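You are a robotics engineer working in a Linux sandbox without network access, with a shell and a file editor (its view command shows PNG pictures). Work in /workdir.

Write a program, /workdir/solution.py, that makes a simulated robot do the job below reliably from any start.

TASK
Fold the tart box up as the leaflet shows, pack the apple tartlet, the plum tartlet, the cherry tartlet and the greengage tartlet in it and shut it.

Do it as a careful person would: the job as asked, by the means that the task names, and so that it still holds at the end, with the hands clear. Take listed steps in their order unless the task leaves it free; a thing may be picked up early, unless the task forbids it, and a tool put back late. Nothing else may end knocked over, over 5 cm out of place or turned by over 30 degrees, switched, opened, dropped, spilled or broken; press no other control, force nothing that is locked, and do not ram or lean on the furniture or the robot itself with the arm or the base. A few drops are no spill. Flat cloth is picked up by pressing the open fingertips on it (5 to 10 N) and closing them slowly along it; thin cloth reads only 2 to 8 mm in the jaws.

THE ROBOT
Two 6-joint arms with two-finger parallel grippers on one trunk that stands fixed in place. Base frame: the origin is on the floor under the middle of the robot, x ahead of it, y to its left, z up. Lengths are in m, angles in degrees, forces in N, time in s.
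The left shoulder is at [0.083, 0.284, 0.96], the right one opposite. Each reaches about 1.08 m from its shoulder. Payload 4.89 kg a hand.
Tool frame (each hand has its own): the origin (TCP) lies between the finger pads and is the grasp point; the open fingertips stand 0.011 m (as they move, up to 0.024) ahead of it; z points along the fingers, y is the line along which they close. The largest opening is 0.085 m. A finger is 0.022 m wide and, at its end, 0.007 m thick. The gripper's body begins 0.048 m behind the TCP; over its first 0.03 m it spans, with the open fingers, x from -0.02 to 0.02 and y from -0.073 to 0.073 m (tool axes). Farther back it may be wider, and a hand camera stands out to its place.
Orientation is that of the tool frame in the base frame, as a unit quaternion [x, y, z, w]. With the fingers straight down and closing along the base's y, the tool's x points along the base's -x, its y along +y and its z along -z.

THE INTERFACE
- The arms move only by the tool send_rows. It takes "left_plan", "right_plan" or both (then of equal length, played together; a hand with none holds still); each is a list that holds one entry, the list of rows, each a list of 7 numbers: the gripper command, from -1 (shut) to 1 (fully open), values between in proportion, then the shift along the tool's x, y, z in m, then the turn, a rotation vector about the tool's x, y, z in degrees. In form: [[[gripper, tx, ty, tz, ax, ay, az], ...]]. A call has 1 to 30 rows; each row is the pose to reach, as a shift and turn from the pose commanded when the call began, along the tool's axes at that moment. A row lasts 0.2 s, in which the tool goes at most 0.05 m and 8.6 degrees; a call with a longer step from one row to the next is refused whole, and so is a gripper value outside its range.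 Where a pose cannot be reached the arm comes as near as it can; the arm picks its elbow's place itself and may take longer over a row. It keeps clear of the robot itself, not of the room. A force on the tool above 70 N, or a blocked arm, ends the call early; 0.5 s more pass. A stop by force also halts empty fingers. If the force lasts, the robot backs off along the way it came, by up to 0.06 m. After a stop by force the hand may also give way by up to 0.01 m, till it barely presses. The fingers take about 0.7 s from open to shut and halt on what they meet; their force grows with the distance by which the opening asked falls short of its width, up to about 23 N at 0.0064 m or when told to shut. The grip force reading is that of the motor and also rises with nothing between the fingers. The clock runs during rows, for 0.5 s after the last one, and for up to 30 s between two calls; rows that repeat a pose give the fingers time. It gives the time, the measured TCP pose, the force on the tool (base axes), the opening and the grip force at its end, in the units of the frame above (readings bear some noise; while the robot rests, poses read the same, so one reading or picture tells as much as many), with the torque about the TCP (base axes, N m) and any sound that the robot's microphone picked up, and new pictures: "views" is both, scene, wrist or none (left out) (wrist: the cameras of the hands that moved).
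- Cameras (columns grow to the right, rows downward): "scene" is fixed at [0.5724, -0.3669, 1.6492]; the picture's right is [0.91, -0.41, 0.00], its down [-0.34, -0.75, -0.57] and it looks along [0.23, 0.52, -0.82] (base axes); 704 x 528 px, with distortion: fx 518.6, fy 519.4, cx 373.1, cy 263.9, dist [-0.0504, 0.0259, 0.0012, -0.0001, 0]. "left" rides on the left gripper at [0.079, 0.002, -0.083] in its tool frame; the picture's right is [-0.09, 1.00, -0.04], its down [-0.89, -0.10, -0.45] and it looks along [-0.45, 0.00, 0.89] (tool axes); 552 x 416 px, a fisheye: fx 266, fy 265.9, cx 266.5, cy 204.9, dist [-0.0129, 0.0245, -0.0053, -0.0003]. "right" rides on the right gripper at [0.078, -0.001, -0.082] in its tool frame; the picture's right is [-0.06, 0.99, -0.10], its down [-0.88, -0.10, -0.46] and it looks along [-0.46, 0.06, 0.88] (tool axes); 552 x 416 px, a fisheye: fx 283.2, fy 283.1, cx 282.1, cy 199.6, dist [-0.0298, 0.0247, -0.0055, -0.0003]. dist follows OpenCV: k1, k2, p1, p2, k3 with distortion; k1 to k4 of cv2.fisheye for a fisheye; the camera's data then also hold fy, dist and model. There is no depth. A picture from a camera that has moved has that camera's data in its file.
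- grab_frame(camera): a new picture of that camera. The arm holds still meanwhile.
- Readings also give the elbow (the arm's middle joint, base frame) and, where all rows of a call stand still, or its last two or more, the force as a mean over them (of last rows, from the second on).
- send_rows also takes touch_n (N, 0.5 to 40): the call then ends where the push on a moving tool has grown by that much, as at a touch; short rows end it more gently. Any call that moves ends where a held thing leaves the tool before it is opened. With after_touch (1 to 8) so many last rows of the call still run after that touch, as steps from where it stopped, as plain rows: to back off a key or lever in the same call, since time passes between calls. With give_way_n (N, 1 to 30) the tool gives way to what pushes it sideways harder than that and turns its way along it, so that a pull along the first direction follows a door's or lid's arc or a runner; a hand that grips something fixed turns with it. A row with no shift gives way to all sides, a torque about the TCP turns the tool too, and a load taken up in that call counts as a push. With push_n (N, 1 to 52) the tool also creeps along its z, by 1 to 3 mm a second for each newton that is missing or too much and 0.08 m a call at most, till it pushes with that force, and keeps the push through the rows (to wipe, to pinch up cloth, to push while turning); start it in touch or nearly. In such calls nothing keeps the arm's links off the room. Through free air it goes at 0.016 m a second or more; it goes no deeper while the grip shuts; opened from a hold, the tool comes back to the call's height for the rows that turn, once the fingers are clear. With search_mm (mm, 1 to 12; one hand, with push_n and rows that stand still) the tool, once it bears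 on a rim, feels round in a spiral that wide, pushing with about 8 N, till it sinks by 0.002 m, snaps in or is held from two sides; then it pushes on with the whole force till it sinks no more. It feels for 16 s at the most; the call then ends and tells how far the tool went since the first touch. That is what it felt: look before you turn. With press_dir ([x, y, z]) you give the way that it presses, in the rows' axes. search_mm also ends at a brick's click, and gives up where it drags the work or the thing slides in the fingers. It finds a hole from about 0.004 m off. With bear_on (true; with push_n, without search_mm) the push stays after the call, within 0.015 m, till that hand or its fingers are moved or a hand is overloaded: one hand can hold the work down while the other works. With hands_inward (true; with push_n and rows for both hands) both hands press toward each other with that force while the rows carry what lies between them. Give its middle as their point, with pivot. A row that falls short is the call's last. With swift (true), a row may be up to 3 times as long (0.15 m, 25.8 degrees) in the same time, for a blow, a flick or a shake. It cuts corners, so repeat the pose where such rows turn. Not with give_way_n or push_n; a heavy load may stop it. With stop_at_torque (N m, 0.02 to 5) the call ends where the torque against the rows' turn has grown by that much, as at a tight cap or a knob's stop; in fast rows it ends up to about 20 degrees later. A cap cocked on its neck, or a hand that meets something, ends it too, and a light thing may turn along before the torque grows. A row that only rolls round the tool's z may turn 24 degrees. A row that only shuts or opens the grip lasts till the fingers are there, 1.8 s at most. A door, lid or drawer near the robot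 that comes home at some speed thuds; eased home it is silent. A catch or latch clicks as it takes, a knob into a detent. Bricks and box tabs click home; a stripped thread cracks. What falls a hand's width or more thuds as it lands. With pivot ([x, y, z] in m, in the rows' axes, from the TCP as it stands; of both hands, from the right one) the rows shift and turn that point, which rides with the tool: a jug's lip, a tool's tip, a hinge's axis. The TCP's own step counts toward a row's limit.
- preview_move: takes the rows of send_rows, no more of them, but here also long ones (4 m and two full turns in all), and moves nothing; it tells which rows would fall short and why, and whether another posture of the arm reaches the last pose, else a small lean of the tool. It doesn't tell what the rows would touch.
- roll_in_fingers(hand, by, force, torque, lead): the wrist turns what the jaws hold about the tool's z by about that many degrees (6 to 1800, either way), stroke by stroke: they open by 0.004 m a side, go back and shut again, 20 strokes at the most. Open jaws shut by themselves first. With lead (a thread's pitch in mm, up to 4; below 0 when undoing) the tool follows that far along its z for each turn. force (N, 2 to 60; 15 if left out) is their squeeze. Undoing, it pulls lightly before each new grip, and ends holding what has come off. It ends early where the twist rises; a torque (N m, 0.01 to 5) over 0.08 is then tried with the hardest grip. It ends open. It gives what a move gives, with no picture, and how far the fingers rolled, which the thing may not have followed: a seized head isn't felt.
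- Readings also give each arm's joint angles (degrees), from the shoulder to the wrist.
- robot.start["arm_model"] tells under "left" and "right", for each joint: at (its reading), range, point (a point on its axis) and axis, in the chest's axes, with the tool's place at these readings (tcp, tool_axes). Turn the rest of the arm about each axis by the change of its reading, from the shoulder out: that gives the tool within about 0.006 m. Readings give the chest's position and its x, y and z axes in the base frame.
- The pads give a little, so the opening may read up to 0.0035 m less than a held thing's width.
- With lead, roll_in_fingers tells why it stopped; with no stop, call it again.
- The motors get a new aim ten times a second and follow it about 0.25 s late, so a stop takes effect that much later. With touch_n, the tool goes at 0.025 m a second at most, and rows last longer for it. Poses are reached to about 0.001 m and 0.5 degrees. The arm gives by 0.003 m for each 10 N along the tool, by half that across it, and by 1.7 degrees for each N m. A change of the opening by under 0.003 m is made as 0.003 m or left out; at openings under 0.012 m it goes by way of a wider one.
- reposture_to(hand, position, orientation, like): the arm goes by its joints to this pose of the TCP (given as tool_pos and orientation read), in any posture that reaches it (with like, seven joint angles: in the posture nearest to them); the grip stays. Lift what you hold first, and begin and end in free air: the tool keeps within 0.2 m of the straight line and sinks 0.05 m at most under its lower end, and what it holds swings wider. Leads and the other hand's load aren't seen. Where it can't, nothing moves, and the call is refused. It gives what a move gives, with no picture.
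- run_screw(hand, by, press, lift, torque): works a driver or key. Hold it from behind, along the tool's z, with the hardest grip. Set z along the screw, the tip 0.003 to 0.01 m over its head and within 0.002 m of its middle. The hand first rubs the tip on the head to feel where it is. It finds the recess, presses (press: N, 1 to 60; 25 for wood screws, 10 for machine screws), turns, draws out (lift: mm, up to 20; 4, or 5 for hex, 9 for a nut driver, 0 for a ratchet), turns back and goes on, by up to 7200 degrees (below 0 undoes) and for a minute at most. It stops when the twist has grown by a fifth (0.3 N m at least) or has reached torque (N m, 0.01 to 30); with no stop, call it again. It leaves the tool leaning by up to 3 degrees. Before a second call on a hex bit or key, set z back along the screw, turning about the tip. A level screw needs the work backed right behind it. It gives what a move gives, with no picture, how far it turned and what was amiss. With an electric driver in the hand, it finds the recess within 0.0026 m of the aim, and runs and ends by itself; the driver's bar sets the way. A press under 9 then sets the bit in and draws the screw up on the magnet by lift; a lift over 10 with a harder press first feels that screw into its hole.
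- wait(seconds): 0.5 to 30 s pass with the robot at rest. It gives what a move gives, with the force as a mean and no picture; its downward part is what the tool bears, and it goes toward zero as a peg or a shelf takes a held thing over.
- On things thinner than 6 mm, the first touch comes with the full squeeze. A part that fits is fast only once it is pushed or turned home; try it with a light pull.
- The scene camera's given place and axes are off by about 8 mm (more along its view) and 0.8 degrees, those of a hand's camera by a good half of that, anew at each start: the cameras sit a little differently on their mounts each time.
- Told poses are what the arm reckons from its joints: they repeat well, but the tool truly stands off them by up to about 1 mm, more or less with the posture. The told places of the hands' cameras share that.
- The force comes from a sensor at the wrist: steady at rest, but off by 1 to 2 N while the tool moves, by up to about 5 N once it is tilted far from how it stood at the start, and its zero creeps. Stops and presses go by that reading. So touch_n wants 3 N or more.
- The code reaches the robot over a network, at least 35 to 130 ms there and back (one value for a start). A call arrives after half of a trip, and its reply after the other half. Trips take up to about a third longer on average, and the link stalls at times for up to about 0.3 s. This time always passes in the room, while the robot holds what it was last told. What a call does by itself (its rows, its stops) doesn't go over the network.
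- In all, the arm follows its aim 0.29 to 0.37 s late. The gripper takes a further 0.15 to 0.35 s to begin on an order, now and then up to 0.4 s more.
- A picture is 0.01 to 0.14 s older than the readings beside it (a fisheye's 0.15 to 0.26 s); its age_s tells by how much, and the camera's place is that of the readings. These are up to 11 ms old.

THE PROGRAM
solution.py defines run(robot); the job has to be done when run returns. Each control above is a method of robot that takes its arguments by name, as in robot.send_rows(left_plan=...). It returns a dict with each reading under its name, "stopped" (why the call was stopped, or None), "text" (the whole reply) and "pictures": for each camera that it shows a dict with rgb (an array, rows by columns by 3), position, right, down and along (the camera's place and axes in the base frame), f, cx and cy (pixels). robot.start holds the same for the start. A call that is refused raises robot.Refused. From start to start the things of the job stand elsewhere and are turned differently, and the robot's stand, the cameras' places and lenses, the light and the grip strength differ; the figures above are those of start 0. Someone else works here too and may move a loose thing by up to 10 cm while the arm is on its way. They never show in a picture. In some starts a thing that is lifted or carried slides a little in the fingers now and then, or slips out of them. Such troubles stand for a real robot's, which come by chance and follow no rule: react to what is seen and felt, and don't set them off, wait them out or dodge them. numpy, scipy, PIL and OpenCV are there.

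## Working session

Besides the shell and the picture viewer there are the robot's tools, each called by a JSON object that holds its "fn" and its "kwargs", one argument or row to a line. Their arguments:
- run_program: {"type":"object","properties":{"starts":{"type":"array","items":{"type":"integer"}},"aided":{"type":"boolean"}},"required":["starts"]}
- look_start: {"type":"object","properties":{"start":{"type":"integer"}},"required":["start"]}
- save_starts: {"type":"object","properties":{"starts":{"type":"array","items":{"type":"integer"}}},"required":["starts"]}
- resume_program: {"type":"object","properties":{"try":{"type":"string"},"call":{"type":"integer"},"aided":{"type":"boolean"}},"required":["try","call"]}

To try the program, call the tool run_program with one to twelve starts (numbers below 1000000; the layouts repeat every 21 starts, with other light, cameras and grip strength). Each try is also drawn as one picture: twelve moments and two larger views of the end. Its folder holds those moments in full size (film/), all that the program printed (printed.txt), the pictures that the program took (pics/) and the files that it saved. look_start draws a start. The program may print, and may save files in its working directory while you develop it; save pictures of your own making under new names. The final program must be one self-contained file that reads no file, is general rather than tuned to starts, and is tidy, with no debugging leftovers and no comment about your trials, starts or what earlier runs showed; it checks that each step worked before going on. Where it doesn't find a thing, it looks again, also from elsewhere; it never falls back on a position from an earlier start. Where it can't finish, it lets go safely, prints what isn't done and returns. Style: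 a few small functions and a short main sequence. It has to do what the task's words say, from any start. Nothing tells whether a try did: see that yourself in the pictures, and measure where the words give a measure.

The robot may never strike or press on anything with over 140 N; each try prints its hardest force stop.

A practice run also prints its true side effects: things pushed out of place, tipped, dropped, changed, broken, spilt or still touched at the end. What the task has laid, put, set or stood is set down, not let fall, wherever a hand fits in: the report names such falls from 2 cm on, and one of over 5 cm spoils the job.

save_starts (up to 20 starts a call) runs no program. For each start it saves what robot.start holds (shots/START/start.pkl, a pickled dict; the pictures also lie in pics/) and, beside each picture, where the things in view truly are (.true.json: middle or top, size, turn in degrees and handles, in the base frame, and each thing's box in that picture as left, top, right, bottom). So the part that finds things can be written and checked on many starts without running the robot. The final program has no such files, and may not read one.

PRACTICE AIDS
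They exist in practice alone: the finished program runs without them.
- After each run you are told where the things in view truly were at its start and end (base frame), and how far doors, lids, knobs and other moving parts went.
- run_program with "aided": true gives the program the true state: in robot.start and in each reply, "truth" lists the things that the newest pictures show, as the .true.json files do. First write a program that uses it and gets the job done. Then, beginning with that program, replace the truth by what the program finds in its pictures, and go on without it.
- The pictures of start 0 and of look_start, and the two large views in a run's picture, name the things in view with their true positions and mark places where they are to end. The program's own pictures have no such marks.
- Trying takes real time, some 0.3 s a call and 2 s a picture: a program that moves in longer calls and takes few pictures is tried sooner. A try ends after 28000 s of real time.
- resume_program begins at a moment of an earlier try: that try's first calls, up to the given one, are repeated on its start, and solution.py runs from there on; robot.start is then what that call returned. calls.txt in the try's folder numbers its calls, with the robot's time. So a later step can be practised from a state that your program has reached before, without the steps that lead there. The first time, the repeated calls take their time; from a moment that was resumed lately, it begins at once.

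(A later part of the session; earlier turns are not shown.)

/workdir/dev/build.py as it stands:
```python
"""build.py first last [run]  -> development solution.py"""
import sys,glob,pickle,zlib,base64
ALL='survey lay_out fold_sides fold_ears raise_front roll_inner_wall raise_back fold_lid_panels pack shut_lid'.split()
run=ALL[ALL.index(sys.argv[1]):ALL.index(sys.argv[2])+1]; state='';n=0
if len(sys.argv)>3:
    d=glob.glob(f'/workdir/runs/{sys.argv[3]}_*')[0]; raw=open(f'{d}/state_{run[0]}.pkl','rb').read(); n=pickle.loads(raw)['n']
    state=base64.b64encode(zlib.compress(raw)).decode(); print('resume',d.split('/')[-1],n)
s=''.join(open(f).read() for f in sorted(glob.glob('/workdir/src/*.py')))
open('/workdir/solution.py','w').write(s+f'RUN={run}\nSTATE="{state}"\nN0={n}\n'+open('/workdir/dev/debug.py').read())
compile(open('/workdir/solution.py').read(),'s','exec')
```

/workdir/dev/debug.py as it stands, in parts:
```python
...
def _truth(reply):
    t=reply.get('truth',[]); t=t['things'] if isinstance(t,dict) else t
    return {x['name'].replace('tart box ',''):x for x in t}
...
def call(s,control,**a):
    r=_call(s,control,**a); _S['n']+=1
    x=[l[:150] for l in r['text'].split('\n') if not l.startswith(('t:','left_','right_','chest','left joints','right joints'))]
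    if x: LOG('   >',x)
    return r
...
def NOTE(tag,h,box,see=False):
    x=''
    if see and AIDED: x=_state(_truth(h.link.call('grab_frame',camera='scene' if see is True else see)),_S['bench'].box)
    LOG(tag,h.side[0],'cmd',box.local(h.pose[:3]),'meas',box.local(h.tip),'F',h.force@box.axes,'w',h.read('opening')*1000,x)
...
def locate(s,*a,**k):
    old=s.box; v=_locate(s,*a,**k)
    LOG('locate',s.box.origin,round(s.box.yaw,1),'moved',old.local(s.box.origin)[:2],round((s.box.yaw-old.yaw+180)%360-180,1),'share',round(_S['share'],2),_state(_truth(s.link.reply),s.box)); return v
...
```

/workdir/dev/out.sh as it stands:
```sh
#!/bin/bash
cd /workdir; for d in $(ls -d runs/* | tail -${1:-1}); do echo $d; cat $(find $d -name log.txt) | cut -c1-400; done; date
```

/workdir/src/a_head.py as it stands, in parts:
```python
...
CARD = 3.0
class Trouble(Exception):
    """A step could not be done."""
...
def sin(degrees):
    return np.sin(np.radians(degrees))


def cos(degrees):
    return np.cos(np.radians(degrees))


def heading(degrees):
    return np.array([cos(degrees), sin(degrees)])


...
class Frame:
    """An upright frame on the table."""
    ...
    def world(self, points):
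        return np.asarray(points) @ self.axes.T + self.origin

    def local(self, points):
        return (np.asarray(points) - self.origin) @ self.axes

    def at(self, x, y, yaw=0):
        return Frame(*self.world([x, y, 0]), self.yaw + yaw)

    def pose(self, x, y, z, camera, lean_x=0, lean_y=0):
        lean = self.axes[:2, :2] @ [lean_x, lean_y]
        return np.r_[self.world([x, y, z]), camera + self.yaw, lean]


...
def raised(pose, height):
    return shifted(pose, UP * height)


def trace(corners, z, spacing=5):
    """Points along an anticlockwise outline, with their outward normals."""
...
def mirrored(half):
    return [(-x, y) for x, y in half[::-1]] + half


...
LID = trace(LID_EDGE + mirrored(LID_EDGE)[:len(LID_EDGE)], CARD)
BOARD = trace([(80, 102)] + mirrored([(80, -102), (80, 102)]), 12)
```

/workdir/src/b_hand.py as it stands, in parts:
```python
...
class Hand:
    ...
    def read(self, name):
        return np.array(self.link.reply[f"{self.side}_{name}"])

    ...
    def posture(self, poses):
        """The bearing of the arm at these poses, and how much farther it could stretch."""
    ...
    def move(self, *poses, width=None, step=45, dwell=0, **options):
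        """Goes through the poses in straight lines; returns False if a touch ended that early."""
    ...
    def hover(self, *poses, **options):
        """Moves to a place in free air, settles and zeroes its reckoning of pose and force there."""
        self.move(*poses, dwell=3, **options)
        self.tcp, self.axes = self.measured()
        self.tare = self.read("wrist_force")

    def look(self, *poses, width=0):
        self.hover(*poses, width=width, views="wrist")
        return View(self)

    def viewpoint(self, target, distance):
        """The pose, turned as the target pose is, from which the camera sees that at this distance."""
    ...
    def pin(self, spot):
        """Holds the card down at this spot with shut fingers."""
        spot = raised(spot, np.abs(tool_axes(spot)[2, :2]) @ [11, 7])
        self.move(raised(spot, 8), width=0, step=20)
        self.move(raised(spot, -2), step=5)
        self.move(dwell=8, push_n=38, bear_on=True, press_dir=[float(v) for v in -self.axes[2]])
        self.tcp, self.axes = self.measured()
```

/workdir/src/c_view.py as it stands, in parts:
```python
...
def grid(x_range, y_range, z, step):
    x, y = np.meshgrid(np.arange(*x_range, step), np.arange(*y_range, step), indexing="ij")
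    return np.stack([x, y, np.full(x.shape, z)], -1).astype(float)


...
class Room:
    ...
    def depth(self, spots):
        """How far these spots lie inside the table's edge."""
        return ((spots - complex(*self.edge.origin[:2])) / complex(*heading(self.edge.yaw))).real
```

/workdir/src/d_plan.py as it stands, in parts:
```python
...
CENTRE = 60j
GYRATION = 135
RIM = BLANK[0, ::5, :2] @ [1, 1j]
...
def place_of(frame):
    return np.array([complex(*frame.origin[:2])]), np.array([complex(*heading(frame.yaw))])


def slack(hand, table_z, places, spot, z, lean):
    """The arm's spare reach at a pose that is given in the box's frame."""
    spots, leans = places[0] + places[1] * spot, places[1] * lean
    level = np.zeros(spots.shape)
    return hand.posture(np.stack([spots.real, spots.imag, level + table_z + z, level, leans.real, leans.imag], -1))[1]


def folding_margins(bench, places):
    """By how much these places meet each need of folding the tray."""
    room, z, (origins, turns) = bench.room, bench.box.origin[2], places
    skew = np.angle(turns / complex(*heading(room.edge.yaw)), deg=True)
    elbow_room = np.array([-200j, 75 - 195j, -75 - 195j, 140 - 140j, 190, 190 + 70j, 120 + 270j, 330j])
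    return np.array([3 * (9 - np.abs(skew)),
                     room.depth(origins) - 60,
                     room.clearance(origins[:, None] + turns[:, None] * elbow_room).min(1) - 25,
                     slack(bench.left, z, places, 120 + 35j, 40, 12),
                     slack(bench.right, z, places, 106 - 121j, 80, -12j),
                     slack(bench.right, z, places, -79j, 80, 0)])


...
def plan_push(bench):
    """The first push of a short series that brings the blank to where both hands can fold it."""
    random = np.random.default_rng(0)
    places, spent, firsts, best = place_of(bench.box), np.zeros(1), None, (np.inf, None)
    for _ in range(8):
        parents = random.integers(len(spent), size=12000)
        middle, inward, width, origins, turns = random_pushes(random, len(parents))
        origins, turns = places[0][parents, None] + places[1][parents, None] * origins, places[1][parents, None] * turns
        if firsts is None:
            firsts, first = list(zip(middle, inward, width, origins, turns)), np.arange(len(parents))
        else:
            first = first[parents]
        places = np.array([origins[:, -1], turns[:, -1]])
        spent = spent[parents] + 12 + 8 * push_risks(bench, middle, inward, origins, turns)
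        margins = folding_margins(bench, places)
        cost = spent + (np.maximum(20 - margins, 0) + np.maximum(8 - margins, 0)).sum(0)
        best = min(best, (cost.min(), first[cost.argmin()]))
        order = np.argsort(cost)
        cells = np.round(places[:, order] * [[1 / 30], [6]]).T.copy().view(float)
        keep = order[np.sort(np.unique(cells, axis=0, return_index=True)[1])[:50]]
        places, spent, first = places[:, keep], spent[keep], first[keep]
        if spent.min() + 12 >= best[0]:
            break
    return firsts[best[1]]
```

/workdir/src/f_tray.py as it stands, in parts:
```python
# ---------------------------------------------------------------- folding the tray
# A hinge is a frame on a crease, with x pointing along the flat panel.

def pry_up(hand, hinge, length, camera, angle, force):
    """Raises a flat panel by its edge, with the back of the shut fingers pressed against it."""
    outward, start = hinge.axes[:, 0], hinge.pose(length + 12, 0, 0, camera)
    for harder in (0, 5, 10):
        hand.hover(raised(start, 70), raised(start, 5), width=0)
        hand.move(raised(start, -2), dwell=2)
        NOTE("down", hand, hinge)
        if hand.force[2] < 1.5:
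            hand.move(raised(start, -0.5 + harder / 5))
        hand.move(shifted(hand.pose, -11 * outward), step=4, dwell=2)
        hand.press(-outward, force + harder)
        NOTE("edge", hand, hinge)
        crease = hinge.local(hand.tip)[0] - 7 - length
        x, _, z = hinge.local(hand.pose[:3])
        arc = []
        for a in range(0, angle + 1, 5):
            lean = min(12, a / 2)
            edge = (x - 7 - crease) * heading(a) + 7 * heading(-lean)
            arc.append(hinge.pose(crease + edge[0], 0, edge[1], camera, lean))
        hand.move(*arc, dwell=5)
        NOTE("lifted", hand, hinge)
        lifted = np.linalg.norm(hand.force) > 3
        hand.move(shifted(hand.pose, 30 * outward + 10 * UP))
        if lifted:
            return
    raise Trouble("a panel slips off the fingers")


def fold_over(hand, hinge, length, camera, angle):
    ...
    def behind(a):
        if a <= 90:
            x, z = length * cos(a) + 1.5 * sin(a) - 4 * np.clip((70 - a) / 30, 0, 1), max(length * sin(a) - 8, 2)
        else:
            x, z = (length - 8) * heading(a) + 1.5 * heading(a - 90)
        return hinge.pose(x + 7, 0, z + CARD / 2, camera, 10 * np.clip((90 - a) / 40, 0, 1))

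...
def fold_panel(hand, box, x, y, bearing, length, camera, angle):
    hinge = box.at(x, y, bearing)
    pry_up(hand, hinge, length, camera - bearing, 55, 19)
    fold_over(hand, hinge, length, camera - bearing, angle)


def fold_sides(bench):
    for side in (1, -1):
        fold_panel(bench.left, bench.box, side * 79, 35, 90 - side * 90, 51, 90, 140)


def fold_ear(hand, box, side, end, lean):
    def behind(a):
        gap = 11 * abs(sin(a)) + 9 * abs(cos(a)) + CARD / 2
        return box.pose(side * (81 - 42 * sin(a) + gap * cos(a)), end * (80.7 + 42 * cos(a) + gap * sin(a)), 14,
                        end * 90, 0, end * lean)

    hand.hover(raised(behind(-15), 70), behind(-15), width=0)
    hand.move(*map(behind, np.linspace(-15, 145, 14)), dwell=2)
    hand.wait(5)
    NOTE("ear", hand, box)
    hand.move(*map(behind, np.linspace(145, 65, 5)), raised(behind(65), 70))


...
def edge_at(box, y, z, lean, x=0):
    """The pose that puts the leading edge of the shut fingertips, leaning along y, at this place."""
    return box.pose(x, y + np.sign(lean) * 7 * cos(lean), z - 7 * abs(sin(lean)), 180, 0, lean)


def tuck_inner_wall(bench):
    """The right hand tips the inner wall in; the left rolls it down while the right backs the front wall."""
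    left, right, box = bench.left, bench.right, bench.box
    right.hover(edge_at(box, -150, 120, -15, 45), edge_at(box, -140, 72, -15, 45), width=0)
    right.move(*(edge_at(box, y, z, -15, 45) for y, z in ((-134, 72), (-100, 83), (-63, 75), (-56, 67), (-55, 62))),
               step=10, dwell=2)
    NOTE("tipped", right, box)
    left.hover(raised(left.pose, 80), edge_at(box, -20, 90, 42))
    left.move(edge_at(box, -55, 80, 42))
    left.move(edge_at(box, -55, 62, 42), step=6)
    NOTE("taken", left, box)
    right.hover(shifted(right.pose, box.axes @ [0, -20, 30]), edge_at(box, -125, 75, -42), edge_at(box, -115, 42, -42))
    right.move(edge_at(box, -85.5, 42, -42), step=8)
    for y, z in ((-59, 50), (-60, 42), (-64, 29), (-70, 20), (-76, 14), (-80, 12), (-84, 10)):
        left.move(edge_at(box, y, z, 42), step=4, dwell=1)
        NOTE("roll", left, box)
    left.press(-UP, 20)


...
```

{"fn": "run_program", "kwargs": {
  "starts": [0,5,10],
  "aided": true
}}

```text
start 0: the program ran to its end; ended at 385 s after 150 calls; force stops 0; side effects: none; picture: runs/038_start0/film.png
truly, at the start (base frame, m): tart box middle [0.833, 0.425, 0.74], turned -178.0 degrees; apple tartlet middle [0.957, -0.135, 0.761], turned -59.0 degrees; tart box inside top [0.833, 0.424, 0.742], turned -178.0 degrees; plum tartlet middle [0.842, -0.204, 0.761], turned -137.0 degrees; cherry tartlet middle [0.939, -0.214, 0.761], turned 58.0 degrees; greengage tartlet middle [0.892, -0.118, 0.761], turned -175.0 degrees; tart box right side middle [0.728, 0.422, 0.74], turned to -0.0 degrees (shut 90.0, open 0.0); tart box right back ear middle [0.731, 0.313, 0.74], turned to 0.0 degrees (shut 90.0, open 0.0); tart box right front ear middle [0.725,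 0.532, 0.74], turned to -0.0 degrees (shut 90.0, open 0.0); tart box back wall middle [0.836, 0.315, 0.74], turned to -0.0 degrees (shut 90.0, open 0.0); tart box right lid wing middle [0.744, 0.205, 0.74], turned to 0.0 degrees (shut 90.0, open 0.0); tart box front wall middle [0.83, 0.535, 0.74], turned to -0.0 degrees (shut 90.0, open 0.0); tart box wall top middle [0.829, 0.564, 0.74], turned to -0.0 degrees (shut 90.0, open 0.0); tart box lid middle [0.839, 0.211, 0.74], turned to 0.0 degrees (shut 90.0, open 0.0); tart box inner wall middle [0.828, 0.592, 0.74], turned to 0.0 degrees (shut 90.0, open 0.0); tart box left side middle [0.937, 0.428, 0.74], turned to -0.0 degrees (shut 90.0, open 0.0)
truly, at the end (base frame, m): tart box middle [0.743, 0.174, 0.74], turned -2.0 degrees; apple tartlet middle [0.957, -0.135, 0.761], turned -59.0 degrees; tart box inside top [0.743, 0.176, 0.742], turned -2.0 degrees; plum tartlet middle [0.842, -0.204, 0.761], turned -137.0 degrees; cherry tartlet middle [0.939, -0.214, 0.761], turned 58.0 degrees; greengage tartlet middle [0.892, -0.118, 0.761], turned -175.0 degrees; tart box wall top middle [0.74, 0.093, 0.792], turned to 85.9 degrees (shut 90.0, open 0.0); tart box inner wall middle [0.74, 0.097, 0.767], turned to 93.3 degrees (shut 90.0, open 0.0); tart box front wall middle [0.739, 0.09, 0.766], turned to 89.5 degrees (shut 90.0, open 0.0); tart box left front ear middle [0.69, 0.095, 0.766], turned to 89.6 degrees (shut 90.0, open 0.0); tart box left side middle [0.664, 0.178, 0.766], turned to 89.1 degrees (shut 90.0, open 0.0); tart box right side middle [0.822, 0.171, 0.766], turned to 89.1 degrees (shut 90.0, open 0.0); tart box left back ear middle [0.695, 0.259, 0.766], turned to 85.4 degrees (shut 90.0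, open 0.0); tart box right back ear middle [0.798, 0.258, 0.766], turned to 80.1 degrees (shut 90.0, open 0.0); tart box back wall middle [0.747, 0.284, 0.74], turned to -0.0 degrees (shut 90.0, open 0.0); tart box lid middle [0.752, 0.388, 0.74], turned to 0.0 degrees (shut 90.0, open 0.0)
truly, parts that move: tart box right side turns from 90 (shut) to 0 (open) degrees: -0 at the start, -0 to 135.7 on the way, 89.1 at the end; tart box right back ear turns from 90 (shut) to 0 (open) degrees: 0 at the start, -2.5 to 138.1 on the way, 80.1 at the end; tart box right front ear turns from 90 (shut) to 0 (open) degrees: -0 at the start, -2.5 to 139.6 on the way, 89.6 at the end; tart box back wall turns from 90 (shut) to 0 (open) degrees: -0 at the start, -0.1 to -0 on the way, -0 at the end; tart box right lid wing turns from 90 (shut) to 0 (open) degrees: 0 at the start, 0 to 0 on the way, 0 at the end; tart box front wall turns from 90 (shut) to 0 (open) degrees: -0 at the start, -0.1 to 92.6 on the way, 89.5 at the end; tart box wall top turns from 90 (shut) to 0 (open) degrees: -0 at the start, -2.5 to 87.3 on the way, 85.9 at the end; tart box lid turns from 90 (shut) to 0 (open) degrees: 0 at the start, 0 to 0.1 on the way, 0 at the end

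start 5: the program ran to its end; ended at 308 s after 108 calls; force stops 0; side effects: tart box hangs over the edge; picture: runs/038_start5/film.png
truly, at the start (base frame, m): tart box middle [0.812, 0.378, 0.737], turned 23.0 degrees; apple tartlet middle [0.953, 0.02, 0.757], turned 134.0 degrees; tart box inside top [0.812, 0.38, 0.738], turned 23.0 degrees; plum tartlet middle [1.022, 0.0, 0.757], turned -158.0 degrees; cherry tartlet middle [0.903, -0.041, 0.757], turned -2.0 degrees; greengage tartlet middle [0.955, -0.125, 0.757], turned 21.0 degrees; tart box left side middle [0.716, 0.338, 0.737], turned to -0.0 degrees (shut 90.0, open 0.0); tart box left back ear middle [0.674, 0.439, 0.737], turned to 0.0 degrees (shut 90.0, open 0.0); tart box left front ear middle [0.759, 0.237, 0.737], turned to -0.0 degrees (shut 90.0, open 0.0); tart box left lid wing middle [0.641, 0.542, 0.737], turned to 0.0 degrees (shut 90.0, open 0.0); tart box back wall middle [0.77, 0.48, 0.737], turned to -0.0 degrees (shut 90.0, open 0.0); tart box front wall middle [0.855, 0.277, 0.737], turned to -0.0 degrees (shut 90.0, open 0.0); tart box wall top middle [0.866, 0.251, 0.737], turned to -0.0 degrees (shut 90.0, open 0.0); tart box inner wall middle [0.877, 0.224, 0.737], turned to -0.0 degrees (shut 90.0, open 0.0); tart box lid middle [0.729, 0.576, 0.737], turned to -0.0 degrees (shut 90.0, open 0.0)
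truly, at the end (base frame, m): tart box middle [0.749, 0.201, 0.737], turned -3.0 degrees; apple tartlet middle [0.953, 0.02, 0.757], turned 134.0 degrees; tart box inside top [0.75, 0.202, 0.738], turned -3.0 degrees; plum tartlet middle [1.022, 0.0, 0.757], turned -158.0 degrees; cherry tartlet middle [0.903, -0.041, 0.757], turned -2.0 degrees; greengage tartlet middle [0.955, -0.125, 0.757], turned 21.0 degrees; tart box lid flap middle [0.765, 0.514, 0.737], turned to -0.0 degrees (shut 90.0, open 0.0); tart box lid middle [0.76, 0.415, 0.737], turned to 0.0 degrees (shut 90.0, open 0.0); tart box right lid wing middle [0.855, 0.413, 0.737], turned to 0.0 degrees (shut 90.0, open 0.0); tart box left lid wing middle [0.666, 0.423, 0.737], turned to -0.0 degrees (shut 90.0, open 0.0); tart box back wall middle [0.755, 0.31, 0.737], turned to -0.0 degrees (shut 90.0, open 0.0); tart box right back ear middle [0.859, 0.305, 0.737], turned to 0.0 degrees (shut 90.0, open 0.0); tart box left back ear middle [0.651, 0.315, 0.737], turned to 0.0 degrees (shut 90.0, open 0.0); leaflet middle [1.134, 0.535, 0.868], turned -83.0 degrees; tart box right side middle [0.854, 0.195, 0.737], turned to -0.0 degrees (shut 90.0, open 0.0); tart box left side middle [0.645, 0.206, 0.737], turned to -0.1 degrees (shut 90.0, open 0.0)
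truly, parts that move: tart box left side turns from 90 (shut) to 0 (open) degrees: -0 at the start, -0.1 to -0 on the way, -0.1 at the end; tart box left back ear turns from 90 (shut) to 0 (open) degrees: 0 at the start, 0 to 0 on the way, 0 at the end; tart box left front ear turns from 90 (shut) to 0 (open) degrees: -0 at the start, -0 to -0 on the way, -0 at the end; tart box left lid wing turns from 90 (shut) to 0 (open) degrees: 0 at the start, 0 to 0 on the way, -0 at the end; tart box back wall turns from 90 (shut) to 0 (open) degrees: -0 at the start, -0 to -0 on the way, -0 at the end; tart box front wall turns from 90 (shut) to 0 (open) degrees: -0 at the start, -0 to -0 on the way, 0 at the end; tart box wall top turns from 90 (shut) to 0 (open) degrees: -0 at the start, -0 to -0 on the way, -0 at the end; tart box inner wall turns from 90 (shut) to 0 (open) degrees: -0 at the start, -0 to -0 on the way, -0 at the end

start 10: the program ran to its end; ended at 129 s after 55 calls; force stops 0; side effects: tart box is still touched; picture: runs/038_start10/film.png
truly, at the start (base frame, m): tart box middle [0.746, 0.252, 0.741], turned 16.0 degrees; apple tartlet middle [0.808, -0.144, 0.761], turned 160.0 degrees; tart box inside top [0.746, 0.254, 0.742], turned 16.0 degrees; plum tartlet middle [0.889, -0.107, 0.761], turned -162.0 degrees; cherry tartlet middle [0.763, -0.068, 0.761], turned -20.0 degrees; greengage tartlet middle [0.831, -0.019, 0.761], turned 21.0 degrees; tart box left back ear middle [0.615, 0.328, 0.741], turned to 0.0 degrees (shut 90.0, open 0.0); tart box left lid wing middle [0.595, 0.435, 0.741], turned to 0.0 degrees (shut 90.0, open 0.0); tart box back wall middle [0.715, 0.357, 0.741], turned to -0.0 degrees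 (shut 90.0, open 0.0); tart box lid middle [0.686, 0.458, 0.741], turned to -0.0 degrees (shut 90.0, open 0.0); tart box left side middle [0.646, 0.223, 0.741], turned to 0.0 degrees (shut 90.0, open 0.0); tart box lid flap middle [0.658, 0.554, 0.741], turned to 0.0 degrees (shut 90.0, open 0.0); tart box right lid wing middle [0.776, 0.487, 0.741], turned to 0.0 degrees (shut 90.0, open 0.0); tart box right back ear middle [0.816, 0.386, 0.741], turned to 0.0 degrees (shut 90.0, open 0.0); tart box left front ear middle [0.676, 0.117, 0.741], turned to -0.0 degrees (shut 90.0, open 0.0); tart box right side middle [0.847, 0.281, 0.741], turned to -0.0 degrees (shut 90.0, open 0.0)
truly, at the end (base frame, m): tart box middle [0.682, 0.246, 0.741], turned 3.0 degrees; apple tartlet middle [0.808, -0.144, 0.761], turned 160.0 degrees; tart box inside top [0.682, 0.248, 0.742], turned 3.0 degrees; plum tartlet middle [0.889, -0.107, 0.761], turned -162.0 degrees; cherry tartlet middle [0.763, -0.068, 0.761], turned -20.0 degrees; greengage tartlet middle [0.831, -0.019, 0.761], turned 21.0 degrees; tart box front wall middle [0.687, 0.137, 0.741], turned to 0.1 degrees (shut 90.0, open 0.0); tart box wall top middle [0.688, 0.108, 0.741], turned to 0.0 degrees (shut 90.0, open 0.0); tart box right front ear middle [0.771, 0.14, 0.766], turned to -1.2 degrees (shut 90.0, open 0.0); tart box right side middle [0.766, 0.25, 0.766], turned to 78.9 degrees (shut 90.0, open 0.0); tart box left side middle [0.58, 0.242, 0.751], turned to 23.8 degrees (shut 90.0, open 0.0); tart box inner wall middle [0.69, 0.079, 0.741], turned to -0.0 degrees (shut 90.0, open 0.0); tart box left front ear middle [0.585, 0.132, 0.751], turned to -0.0 degrees (shut 90.0, open 0.0); tart box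 left back ear middle [0.575, 0.351, 0.751], turned to -0.0 degrees (shut 90.0, open 0.0); tart box back wall middle [0.677, 0.356, 0.741], turned to 0.0 degrees (shut 90.0, open 0.0); tart box right back ear middle [0.761, 0.359, 0.766], turned to -1.2 degrees (shut 90.0, open 0.0)
truly, parts that move: tart box left back ear turns from 90 (shut) to 0 (open) degrees: 0 at the start, 0 to 0 on the way, -0 at the end; tart box left lid wing turns from 90 (shut) to 0 (open) degrees: 0 at the start, 0 to 0 on the way, -0 at the end; tart box back wall turns from 90 (shut) to 0 (open) degrees: -0 at the start, -0 to -0 on the way, 0 at the end; tart box lid turns from 90 (shut) to 0 (open) degrees: -0 at the start, -0 to -0 on the way, -0 at the end; tart box left side turns from 90 (shut) to 0 (open) degrees: 0 at the start, -2.9 to 52.6 on the way, 23.8 at the end; tart box lid flap turns from 90 (shut) to 0 (open) degrees: 0 at the start, 0 to 0 on the way, 0 at the end; tart box right lid wing turns from 90 (shut) to 0 (open) degrees: 0 at the start, 0 to 0 on the way, 0 at the end; tart box right back ear turns from 90 (shut) to 0 (open) degrees: 0 at the start, -2.5 to 0 on the way, -1.2 at the end
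```

```bash
cd /workdir && dev/out.sh 3
```

```text
runs/038_start0
#7 22s    > ["stopped in row 2 (left hand): the force on the tool changed by as much as was asked; the commanded pose now lies on the row's line, as far along as th"]
#8 23s calib 0.78 [-4.4 -0.9  3.3 -0.7  0.4 -0. ] [ 1.1 -4.  -0.7 -0.2  0.3 -0.2]
#8 23s edge [653.9 161.4 738.7] 1.0 board [ 915.5 -161.7  738.7] 150
#9 23s    > ['taken']
#9 23s == done survey true [ 0.3  1.3 -0.2] 0.1 tilt 0 
#10 29s locate [833.2 426.9 738.7] -178.5 moved [-0.2 -0.6] 0.0 share 1.0 true [ 0.6  1.9 -0.2] 0.0 tilt 0 
#10 29s push (-130-68j) (679+354j) -114 risk [0.] margins now [-511.5  124.   111.6  317.7 -310.8 -296.7]
#16 54s locate [660.7 345.8 738.7] -135.3 moved [ 14.5 -13.2] -21.5 share 0.79 true [ 1.1  0.6 -0.2] 0.1 tilt 0 
#16 54s push (117.5+230j) (674+387j) -76 risk [0.] margins now [-382.   -50.   115.   371.    -1.5  -78. ]
#22 81s locate [685.9 419.1 738.7] -82.8 moved [-28.9  18.9] -6.6 share 0.63 true [ 0.8 -0.2 -0.2] 0.1 tilt 0 
#22 81s push (-130+0j) (760+218j) -36 risk [0.] margins now [-224.5  -23.5   35.8  211.6   60.2  -85.5]
#28 104s locate [778.3 239.1 738.7] -37.7 moved [ 2.7 27.8] -1.8 share 0.88 true [ 0.4 -0.6 -0.2] 0.1 tilt 0 
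#28 104s push 337j (748+165j) -15 risk [0.] margins now [-89.   65.8  27.2  -5.8  80.   11. ]
#34 123s locate [734.  175.  738.7] -24.2 moved [-16.2   5.7] -9.0 share 0.98 true [ 0.  -0.5 -0.2] -0.0 tilt 0 
#34 123s push (117.5+230j) (725+185j) 0 risk [0.] margins now [-48.5  20.4  62.3  15.  110.   80.3]
#40 139s locate [706.6 184.3 738.7] -4.3 moved [-18.4  -0.9] -4.3 share 1.0 true [-0.6 -0.4 -0.2] 0.0 tilt 0 
#40 139s push (-130+35j) (737+182j) -1 risk [0.] margins now [11.1 -6.9 63.5 58.4 59.7 79.4]
#46 151s locate [737.3 183.  738.7] -1.1 moved [-0.1  1. ] -0.2 share 1.0 true [-0.4 -0.3 -0.2] 0.1 tilt 0 
#49 163s calib 0.69 [-4.   0.5  3.6 -0.4  0.3 -0.2] [ 0.4 -3.4  1.2 -0.1  0.4 -0.3]
#54 172s locate [736.9 182.5 738.7] -0.9 moved [0.3 0.1] 0.0 share 0.71 true [-0.2  0.4 -0.2] -0.2 tilt 0 
#55 172s    > ['taken']
#55 172s == done lay_out true [-0.2  0.4 -0.2] -0.2 tilt 0 
#57 176s down l cmd [63. -0. -2.] meas [63.7  0.4  0.4] F [0.7 0.7 2.7] w 0.0 
#59 179s edge l cmd [48.8  0.  -2. ] meas [54.7  0.2  0.5] F [17.7 -0.5  0.5] w 0.0 
#60 183s lifted l cmd [29.4 -0.  35.6] meas [33.6  0.5 40.5] F [10.3 -0.3  6.7] w 0.0 
#64 196s over l cmd [-25.    0.   30.3] meas [-24.    0.3  31.8] F [4.7 0.9 3. ] w 0.0 
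#67 202s down l cmd [63. -0. -2.] meas [63.  -0.4 -2.5] F [0.8 0.6 0.8] w 0.0 
#71 207s edge l cmd [48.2 -0.  -0.5] meas [54.7 -1.  -2.1] F [17.1 -4.4  2.2] w 0.0 
#72 211s lifted l cmd [29.1  0.  35. ] meas [32.7 -0.7 35.9] F [10.8 -3.2  7.5] w 0.0 
#76 224s over l cmd [-25.    0.   30.3] meas [-25.7  -0.2  31.9] F [1.8 1.6 2.3] w 0.0 
#78 226s    > ['taken']
#78 226s == done fold_sides true [ 3.3  0.  -0.2] -0.8 tilt 0 LS=78 RS=79
#81 238s ear l cmd [44.5 55.  14. ] meas [43.9 55.1 13.9] F [-0.3  1.  -0.1] w 0.0 
#85 252s ear l cmd [-44.5  55.   14. ] meas [-45.   55.9  13.8] F [1.6 0.9 0.1] w 0.0 
#89 260s locate [739.7 182.4 738.7] -1.6 moved [ 2.8 -0. ] -0.7 share 1.0 true [ 0.3  0.3 -0.2] 0.0 tilt 0 LBE=86 LS=75 RBE=80
#96 282s ear r cmd [ 44.5 -55.   14. ] meas [ 44.3 -54.9  14.3] F [ 0.  -0.3 -0.7] w 0.0 
#100 296s ear r cmd [-44.5 -55.   14. ] meas [-44.  -54.8  13.4] F [ 0.9 -0.1 -0.5] w 0.0 
#102 298s    > ['taken']
#102 298s == done fold_ears true [ 2.1  0.6 -0.2] -0.7 tilt 0 LBE=86 LFE=83 LS=77 RBE=80 RFE=82 RS=78
#103 302s locate [742.2 182.5 738.7] -2.4 moved [2.5 0.1] -0.7 share 1.0 true [-0.5  0.5 -0.2] 0.0 tilt 0 LBE=86 LFE=83 LS=77 RBE=80 RFE=82 RS=78
#105 305s down r cmd [60.5  0.  -2. ] meas [60.3 -0.   0.5] F [ 1.7 -2.9  8.2] w 0.0 
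#106 307s edge r cmd [49.5  0.  -2. ] meas [53.8  0.7  0.7] F [12.8 -0.1  8.8] w 0.0 
#107 312s lifted r cmd [20.2 -0.  40.1] meas [23.1  1.  44.8] F [ 9.2 -1.5 12. ] w 0.0 
#116 330s    > ['taken']
#116 330s == done raise_front true [ 0.2  0.8 -0.2] -0.1 tilt 0 FW=48 IW=25 LBE=86 LFE=83 LS=76 RBE=80 RFE=82 RS=76
#118 336s tipped r cmd [ 45.  -61.8  60.2] meas [ 44.7 -64.7  66.6] F [ -2.6 -10.6  11.9] w 0.0 
#121 343s taken l cmd [ -0.  -49.8  57.3] meas [ -0.1 -49.7  61.8] F [-2.5 -1.1 11.4] w 0.0 
#124 349s roll l cmd [ -0.  -53.8  45.3] meas [  0.4 -51.9  52.5] F [-5.3  2.6 17.4] w 0.0 
#125 350s roll l cmd [ -0.  -54.8  37.3] meas [  0.2 -53.3  47.9] F [-6.9  2.7 24.4] w 0.0 
#126 352s roll l cmd [  0.  -58.8  24.3] meas [  0.  -55.8  42.1] F [-10.6   5.2  39.6] w 0.0 
#127 354s roll l cmd [ -0.  -64.8  15.3] meas [  0.4 -58.9  36. ] F [-12.3  14.   46.8] w 0.0 
#128 355s roll l cmd [ -0.  -70.8   9.3] meas [  2.3 -65.1  15.8] F [ 0.8 11.2 13.7] w 0.0 
#129 356s roll l cmd [ -0.  -74.8   7.3] meas [  0.4 -72.8   7.6] F [1.4 4.5 2.4] w 0.0 
#130 358s roll l cmd [  0.  -78.8   5.3] meas [  0.7 -75.5   6.6] F [1.8 7.7 3.8] w 0.0 
#134 364s pinned l cmd [  0.  -76.   -2.4] meas [  0.7 -73.    6.1] F [-1.6  6.9 19.9] w 0.0 
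#139 370s latch r cmd [  0.  -79.9  45.7] meas [  1.8 -80.5  56.9] F [-1.6 -8.3 19.5] w 0.0 
#142 374s latch r cmd [  0.  -79.9  34.1] meas [  2.  -79.8  55.5] F [-7.9 -7.6 38.6] w 0.0 
#143 375s    > ['heard: click, click']
#145 377s latch r cmd [  0.  -79.9  23.4] meas [  2.2 -79.1  54.6] F [-12.8 -11.8  54.3] w 0.0 
#150 385s    > ['taken']
#150 385s == done roll_inner_wall true [ 0.9 -5.4 -0.2] -0.1 tilt 0 FW=90 IW=93 LBE=85 LFE=90 LS=89 RBE=80 RFE=90 RS=89 WT=86
runs/038_start10
#7 24s    > ["stopped in row 2 (left hand): the force on the tool changed by as much as was asked; the commanded pose now lies on the row's line, as far along as th"]
#9 26s calib 0.73 [ 1.3 -4.4  0.9 -0.2  0.2 -0.3] [-0.9  5.1 -1.5  0.4 -0.3  0.2]
#9 26s edge [608.9 160.6 738.3] 1.0 board [826.4 -75.9 738.3] 33
#10 26s    > ['taken']
#10 26s == done survey true [0.8 8.4 1.2] -0.1 tilt 0 
#11 31s locate [747.6 243.8 738.3] 16.3 moved [-0.2  0.2] -0.0 share 1.0 true [1.  8.3 1.2] -0.1 tilt 0 
#11 31s push (130-35j) (676+247j) 3 risk [0.] margins now [-18.9  80.1 -13.8  58.8 -79.7 -13.3]
#17 46s locate [677.4 238.2 738.3] 4.3 moved [ 0.9 -8.6] 1.6 share 1.0 true [-0.8  8.4  1.2] -0.2 tilt 0 
#20 59s calib 0.75 [ 8.9 -4.   0.8  0.2  0.2 -0.3] [ 5.6  2.2 -1.3  0.5 -0.   0.2]
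#25 68s locate [675.5 246.3 738.3] 4.3 moved [0.2 0.6] -0.0 share 0.79 true [0.6 0.4 1.2] -0.3 tilt 0 
#26 68s    > ['taken']
#26 68s == done lay_out true [0.6 0.4 1.2] -0.3 tilt 0 
#28 72s down l cmd [63.  0. -2.] meas [63.5  0.5  0.3] F [0.6 1.3 5.4] w 0.0 
#30 75s edge l cmd [48.7  0.  -2. ] meas [55.1  0.9  0.5] F [17.   0.8  0.4] w 0.0 
#31 80s lifted l cmd [29.5  0.  35.1] meas [33.9  1.2 40. ] F [10.7  2.5  7.5] w 0.0 
#35 92s over l cmd [-25.   -0.   30.3] meas [-24.2  -0.1  31.3] F [ 3.2 -0.7  2.3] w 0.0 
#38 99s down l cmd [63. -0. -2.] meas [63.4  0.4 -2.6] F [1.2 0.7 0.2] w 0.0 
#46 110s edge l cmd [42.5 -0.  -0.5] meas [49.6 -1.5 -2.9] F [17.6 -5.9 -0.7] w 0.0 
#47 114s lifted l cmd [23.6  0.  34.5] meas [28.2 -1.4 38.4] F [17.  -7.5 13.5] w 0.0 
#51 127s over l cmd [-25.   -0.   30.3] meas [-24.9  -0.3  30.7] F [ 0.2 -0.5  0. ] w 0.0 
#52 129s FAILED fold_sides Trouble('a panel was not folded over') 
#53 129s    > ['taken']
#53 129s true [ 6.5 -0.5  1.2] -1.7 tilt 0 LS=24 RS=79
#54 129s    > ['taken']
#54 129s true [ 6.5 -0.5  1.2] -1.7 tilt 0 LS=24 RS=79
#55 129s    > ['taken']
#55 129s true [ 6.5 -0.5  1.2] -1.7 tilt 0 LS=24 RS=79
runs/038_start5
#7 23s    > ["stopped in row 1 (left hand): the force on the tool changed by as much as was asked; the commanded pose now lies on the row's line, as far along as th"]
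#8 24s calib 0.69 [-0.3  0.6 -4.5 -0.6  0.2 -0.6] [ 0.7  4.3 -2.2 -0.4  0.2 -0.1]
#8 24s edge [710.1 224.6 734.1] 6.0 board [954.4 -42.  734.1] 140
#9 24s    > ['taken']
#9 24s == done survey true [1.4 2.5 1.4] 0.1 tilt 0 
#10 30s locate [812.8 375.3 734.1] 22.8 moved [ 0.3 -0.4] 0.0 share 0.99 true [1.  2.9 1.4] 0.0 tilt 0 
#10 30s push (130-68j) (766+357j) 5 risk [0.] margins now [ -23.4   57.9   40.     7.7 -229.6 -156.7]
#16 47s locate [760.7 360.5 734.1] 10.3 moved [-4.6  4.3] 4.9 share 0.98 true [0.4 2.8 1.4] -0.0 tilt 0 
#16 47s push (-117.5+230j) (770+357j) 1 risk [0.] margins now [  14.2    4.5   81.1   43.3 -134.3  -93.3]
#22 64s locate [774.6 359.1 734.1] 1.8 moved [4.4 1.6] 0.9 share 1.0 true [0.2 3.  1.4] 0.1 tilt 0 
#22 64s push 337j (763+209j) 0 risk [0.] margins now [  14.5   18.3   70.    21.3 -114.4  -93.2]
#28 88s locate [768.  208.1 734.1] 1.0 moved [ 5.2 -1.1] 0.5 share 1.0 true [0.3 2.9 1.4] 0.0 tilt 0 
#28 88s push (130-35j) (752+207j) -4 risk [0.] margins now [ 11.9  -4.1  -3.8  10.5 -23.9  12. ]
#34 104s locate [750.9 207.2 734.1] -2.4 moved [-0.8  0.3] 1.6 share 1.0 true [0.1 2.7 1.4] 0.1 tilt 0 
#34 104s push (-117.5+230j) (752+207j) -4 risk [0.] margins now [  1.9 -21.2  10.4  23.2   3.5  29.5]
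#40 121s locate [754.  207.  734.1] -3.9 moved [ 1.8 -0. ] 0.2 share 1.0 true [-0.3  2.4  1.4] -0.0 tilt 0 
#40 121s push (-0-193.5j) (753+215j) -5 risk [0.] margins now [ -2.7 -18.1  10.4  18.4   6.4  28.8]
#46 141s locate [753.6 212.9 734.1] -4.3 moved [ 0.3 -1.6] 0.3 share 1.0 true [-0.1  2.6  1.4] 0.0 tilt 0 
#46 141s push (130+68j) (747+213j) -4 risk [0.] margins now [ -3.8 -18.   14.1  19.7   5.2  25.8]
#52 157s locate [746.1 214.7 734.1] -4.9 moved [-0.5  2. ] -1.2 share 1.0 true [-0.3  2.3  1.4] -0.0 tilt 0 
#52 157s push (-130+35j) (754+214j) -5 risk [0.] margins now [ -5.6 -25.2  21.1  26.8  12.9  31.1]
#58 172s locate [754.6 214.  734.1] -4.7 moved [ 0.6 -0.3] 0.0 share 1.0 true [0.  2.6 1.4] 0.0 tilt 0 
#58 172s push (130+68j) (748+214j) -4 risk [0.] margins now [ -5.2 -16.9  14.1  18.5   5.5  24.8]
#64 188s locate [746.8 215.9 734.1] -5.2 moved [-0.9  2. ] -1.1 share 1.0 true [-0.1  2.6  1.4] -0.2 tilt 0 
#64 188s push (-130+35j) (754+215j) -5 risk [0.] margins now [ -6.7 -24.4  21.1  26.   13.1  30.2]
#70 204s locate [754.7 215.1 734.1] -5.2 moved [0.2 0. ] 0.1 share 1.0 true [-0.3  2.9  1.4] 0.0 tilt 0 
#70 204s push (130+68j) (748+217j) -4 risk [0.] margins now [ -6.5 -16.6  17.4  18.2   6.4  24.5]
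#76 220s locate [747.4 217.8 734.1] -5.4 moved [-0.2  0.9] -1.2 share 1.0 true [0.1 2.7 1.4] -0.0 tilt 0 
#76 220s push 337j (747+210j) -4 risk [0.] margins now [ -7.2 -23.6  21.1  25.7  12.2  28.7]
#82 238s locate [747.7 207.5 734.1] -4.2 moved [ 0.9 -1.9] -0.4 share 1.0 true [0.1 2.7 1.4] -0.0 tilt 0 
#82 238s push (-0-193.5j) (748+216j) -4 risk [0.] margins now [ -3.7 -24.4  17.4  24.4  12.9  33.7]
#88 256s locate [748.3 213.6 734.1] -4.2 moved [ 0.4 -2.6] 0.2 share 1.0 true [-0.2  2.5  1.4] -0.1 tilt 0 
#88 256s push 337j (748+205j) -3 risk [0.3] margins now [ -3.7 -23.1  17.4  25.    9.4  29.5]
#94 274s locate [748.9 202.6 734.1] -3.1 moved [ 1.1 -2.7] -0.4 share 1.0 true [-0.2  2.4  1.4] -0.0 tilt 0 
#94 274s push (-0-193.5j) (750+211j) -3 risk [0.] margins now [ -0.2 -23.7  10.4  23.3  10.   34.7]
#100 293s locate [749.4 208.6 734.1] -3.0 moved [-0.1 -2.1] -0.1 share 1.0 true [-0.4  2.4  1.4] -0.0 tilt 0 
#100 293s push 337j (749+200j) -3 risk [0.] margins now [  0.  -22.6  14.1  24.2   6.4  30.5]
#105 307s FAILED lay_out Trouble('the blank could not be brought within reach of both hands') 
#106 307s    > ['taken']
#106 307s true [-0.2  1.3  1.4] -0.1 tilt 0 
#107 307s    > ['taken']
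#107 307s true [-0.2  1.3  1.4] -0.1 tilt 0 
#108 307s    > ['taken']
#108 307s true [-0.2  1.3  1.4] -0.1 tilt 0 
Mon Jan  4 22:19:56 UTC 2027
```

```bash
cd /workdir && python3 - <<'E'
def sub(p,*pairs):
    s=open(p).read()
    for a,b in pairs:
        assert a in s,(p,a)
        s=s.replace(a,b)
    open(p,'w').write(s)
import inspect
open('/workdir/dev/ed.py','w').write('''def sub(p,*pairs):
    p='/workdir/'+p; s=open(p).read()
    for a,b in pairs:
        assert a in s,(p,a)
        s=s.replace(a,b)
    open(p,'w').write(s)
''')
sub('src/b_hand.py',('''        self.move(dwell=8, push_n=38, bear_on=True, press_dir=[float(v) for v in -self.axes[2]])''',
'''        inward = np.r_[-0.2 * heading(self.posture(spot)[0]), -0.98]  # the arm gives outward under load
        self.move(dwell=8, push_n=38, bear_on=True, press_dir=[float(v) for v in inward @ self.axes])'''))
sub('src/d_plan.py',('GYRATION = 135','GYRATION = 170'),
('140 - 140j, 190, 190 + 70j, 120 + 270j, 330j]','115 - 125j, 155 + 35j]'),
('''slack(bench.right, z, places, 106 - 121j, 80, -12j),
                     slack(bench.right, z, places, -79j, 80, 0)])''','''slack(bench.right, z, places, 106 - 121j, 14, -5 - 12j),
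                     slack(bench.right, z, places, -79j, 80, 0)])


def shortfall(margins):
    return (np.maximum(20 - margins, 0) + 3 * np.maximum(5 - margins, 0)).sum(0)


def tray_places(bench):
    """Places nearby, square to the table's edge."""
    edge = bench.room.edge
    y = edge.local(bench.box.origin)[1]
    origins = edge.world(grid((60, 200), (y - 200, y + 120), 0, 5))[..., :2].reshape(-1, 2) @ [1, 1j]
    return origins, np.full(len(origins), complex(*heading(edge.yaw)))


def tray_clearance(bench, places):
    return bench.room.clearance(places[0][:, None] + places[1][:, None] * (TRAY[0, :, :2] @ [1, 1j])).min(1)


def best_place(bench, places, margins):
    best = (shortfall(np.array(margins)) + np.abs(places[0] - place_of(bench.box)[0]) / 20).argmin()
    return Frame(places[0][best].real, places[0][best].imag, bench.box.origin[2], bench.room.edge.yaw)


def packing_place(bench):
    """Where both hands reach the lid, and the right hand reaches into the tray."""
    places, z = tray_places(bench), bench.box.origin[2]
    clearance = tray_clearance(bench, places)
    return best_place(bench, places, [(bench.room.depth(places[0]) - 40) / 4, clearance / 4, 2 * (clearance - 20),
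                                      slack(bench.left, z, places, 104 + 255j, 35, 12),
                                      slack(bench.right, z, places, 178j, 5, -25j),
                                      slack(bench.right, z, places, 10 + 15j, 80, 0)])


def resting_place(bench):
    """Where the box stands well inside the table's edge."""
    places = tray_places(bench)
    return best_place(bench, places, [bench.room.depth(places[0]) - 100, tray_clearance(bench, places) - 20])'''),
("cost = spent + (np.maximum(20 - margins, 0) + np.maximum(8 - margins, 0)).sum(0)","cost = spent + shortfall(folding_margins(bench, places))"),
("        margins = folding_margins(bench, places)\n",""))
sub('src/a_head.py',('BOARD = trace(','TRAY = trace(mirrored([(81, -85.5), (81, 80)]), 53)\nBOARD = trace('))
sub('src/f_tray.py',
('''with the back of the shut fingers pressed against it."""''','''with the back of the shut fingers; returns the hinge as felt."""'''),
('''        if lifted:
            return
''','''        if lifted:
            return hinge.at(crease + GIVE, 0)
'''),
('''along the flat panel.
''','''along the flat panel.

GIVE = 3  # of pad and card together, pressed edge-on

'''),
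('''            x, z = length * cos(a) + 1.5 * sin(a) - 4 * np.clip((70 - a) / 30, 0, 1), max(length * sin(a) - 8, 2)
''','''            x = length * cos(a) + 1.5 * sin(a) - np.interp(a, [40, 70], [4, 0])
            z = max(length * sin(a) - np.interp(a, [60, 90], [14, 8]), 2)
'''),
("camera, 10 * np.clip((90 - a) / 40, 0, 1))","camera, 10)"),
('''    hinge = box.at(x, y, bearing)
    pry_up(hand, hinge, length, camera - bearing, 55, 19)''','''    hinge = pry_up(hand, box.at(x, y, bearing), length, camera - bearing, 55, 19)'''),
("raised(behind(-15), 70), behind(-15)","raised(behind(-24), 70), behind(-24)"),("np.linspace(-15, 145, 14)","np.linspace(-10, 148, 14)"),("np.linspace(145, 65, 5)","np.linspace(148, 65, 5)"),
('''    for side in (1, -1):
        fold_ear(left''','''    bench.locate(left, LID, bench.box.pose(0, 230, 0, 90), 240)
    for side in (1, -1):
        fold_ear(left'''),
('''    left.move(edge_at(box, -55, 80, 42))
    left.move(edge_at(box, -55, 62, 42), step=6)''','''    left.move(edge_at(box, -48, 80, 42))
    left.move(edge_at(box, -48, 62, 42), step=6)'''),
("((-59, 50), (-60, 42), (-64, 29), (-70, 20), (-76, 14), (-80, 12), (-84, 10))","((-50, 50), (-53, 40), (-59, 28), (-68, 19), (-76, 14), (-80, 12), (-84, 10))"))
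sub('dev/debug.py',("'left joints','right joints'))]","'left joints','right joints','taken')) and 'as was asked' not in l]\n    if r.get('stopped') and 'as was asked' in r['stopped']: x.append('touch')"))
sub('dev/build.py',("survey lay_out","survey peek lay_out"))
open('dev/debug.py','a').write('''
def peek(b):
    h=b.right; x,y,z=b.board.origin
    b.left.move(raised(b.left.pose,150))
    h.look(h.viewpoint(np.array([x,y,z+20,180,0,0.]),290))
    for n,t in _truth(b.link.reply).items():
        if 'tartlet' in n: h.look(h.viewpoint(np.r_[np.array(t['centre'])*1000,180,0,0.],180),width=75)
    h.move(np.array([560, -420, 1050, 180, 0, 0.0]),width=0)
''')
E
cat > src/g_lid.py <<'E'
# ---------------------------------------------------------------- the back wall and the lid

BACK_CREASE = np.array([84, CARD / 2])


def wall_grip(box, z):
    return box.pose(-79, 25, z, 270, 0, -25)


def grip_tray(bench, z):
    """Takes the tray by its near side wall, with the right hand."""
    hand = bench.right
    for _ in range(3):
        bench.locate(hand, TRAY, bench.box.pose(0, -10, 50, 270, 0, -10), 210)
        hand.hover(wall_grip(bench.box, 90), width=30)
        if hand.move(wall_grip(bench.box, 58)) and hand.move(wall_grip(bench.box, z), touch_n=6):
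            hand.move(width=0, dwell=4)
            NOTE("pinch", hand, bench.box)
            if hand.read("opening") > 0.001:
                return
        release_tray(hand)
    raise Trouble("the tray could not be gripped")


def release_tray(hand):
    hand.move(width=30, dwell=3)
    hand.hover(raised(hand.pose, 70))


def raise_back(bench):
    """The right hand lifts the tray so that the left gets under the back wall, and sets it down for packing."""
    left, right = bench.left, bench.right
    left.move(bench.box.pose(-100, 250, 160, 90, -20), width=0)
    grip_tray(bench, 24)
    box = packing_place(bench)
    right.move(wall_grip(bench.box, 64), wall_grip(box, 64), step=20, dwell=2)
    bench.box = box

    def under(a):
        return box.pose(-64, *(BACK_CREASE + 42 * heading(a) + 12.5 * heading(a - 90)), 90, -55)

    left.hover(box.pose(-135, 120, 100, 90, -55), box.pose(-135, 120, 16, 90, -55))
    left.move(box.pose(-64, 120, 14, 90, -55))
    NOTE("under", left, box, True)
    right.move(wall_grip(box, 21), step=8, dwell=2)
    left.move(*map(under, range(45, 91, 5)), dwell=2)
    NOTE("back up", left, box, True)
    stands = np.linalg.norm(left.force) > 1.5
    left.move(*map(under, range(80, 39, -10)), box.pose(-135, 125, 25, 90, -55), box.pose(-150, 125, 100, 90, -55))
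    release_tray(right)
    NOTE("released", left, box, True)
    if not stands:
        raise Trouble("the back wall was not raised")


def fold_lid_panels(bench):
    """The right hand rocks the lid down onto the table and holds it; the left folds its wings and flap."""
    left, right, box = bench.left, bench.right, bench.box
    arc = [box.pose(0, *(BACK_CREASE + 94 * heading(a) + [0, 5]), 180, 0, -25) for a in range(55, 4, -5)]
    left.move(box.pose(-150, 330, 220, 90))
    right.hover(box.pose(0, 60, 110, 180, 0, -25), arc[0], width=0)
    right.move(*arc)
    right.pin(box.pose(0, 178, CARD, 180, 0, -25))
    NOTE("lid down", right, box, True)
    bench.locate(left, LID, box.pose(0, 280, 0, 90), 260)
    for side in (1, -1):
        fold_panel(left, bench.box, side * 74.6, 255, 90 - side * 90, 43, 90, 150)
    left.move(bench.box.pose(0, 350, 90, 90))
    fold_panel(left, bench.box, 0, 293, 90, 44, 180, 175)
    NOTE("flap", left, box, True)
    left.move(bench.box.pose(0, 420, 140, 180, 0, 30))
    right.move(raised(right.pose, 16), step=4)
    right.hover(*(raised(pose, 10) for pose in arc[::-1]), box.pose(0, 60, 130, 180, 0, -25))


E
python3 dev/build.py roll_inner_wall fold_lid_panels 038_start0 2>&1 | tail -1; sed -i 's#{sys.argv\[3\]}_\*#{sys.argv[3]}#' dev/build.py; python3 dev/build.py roll_inner_wall fold_lid_panels 038_start0
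```

```text
IndexError: list index out of range
resume 038_start0 116
```

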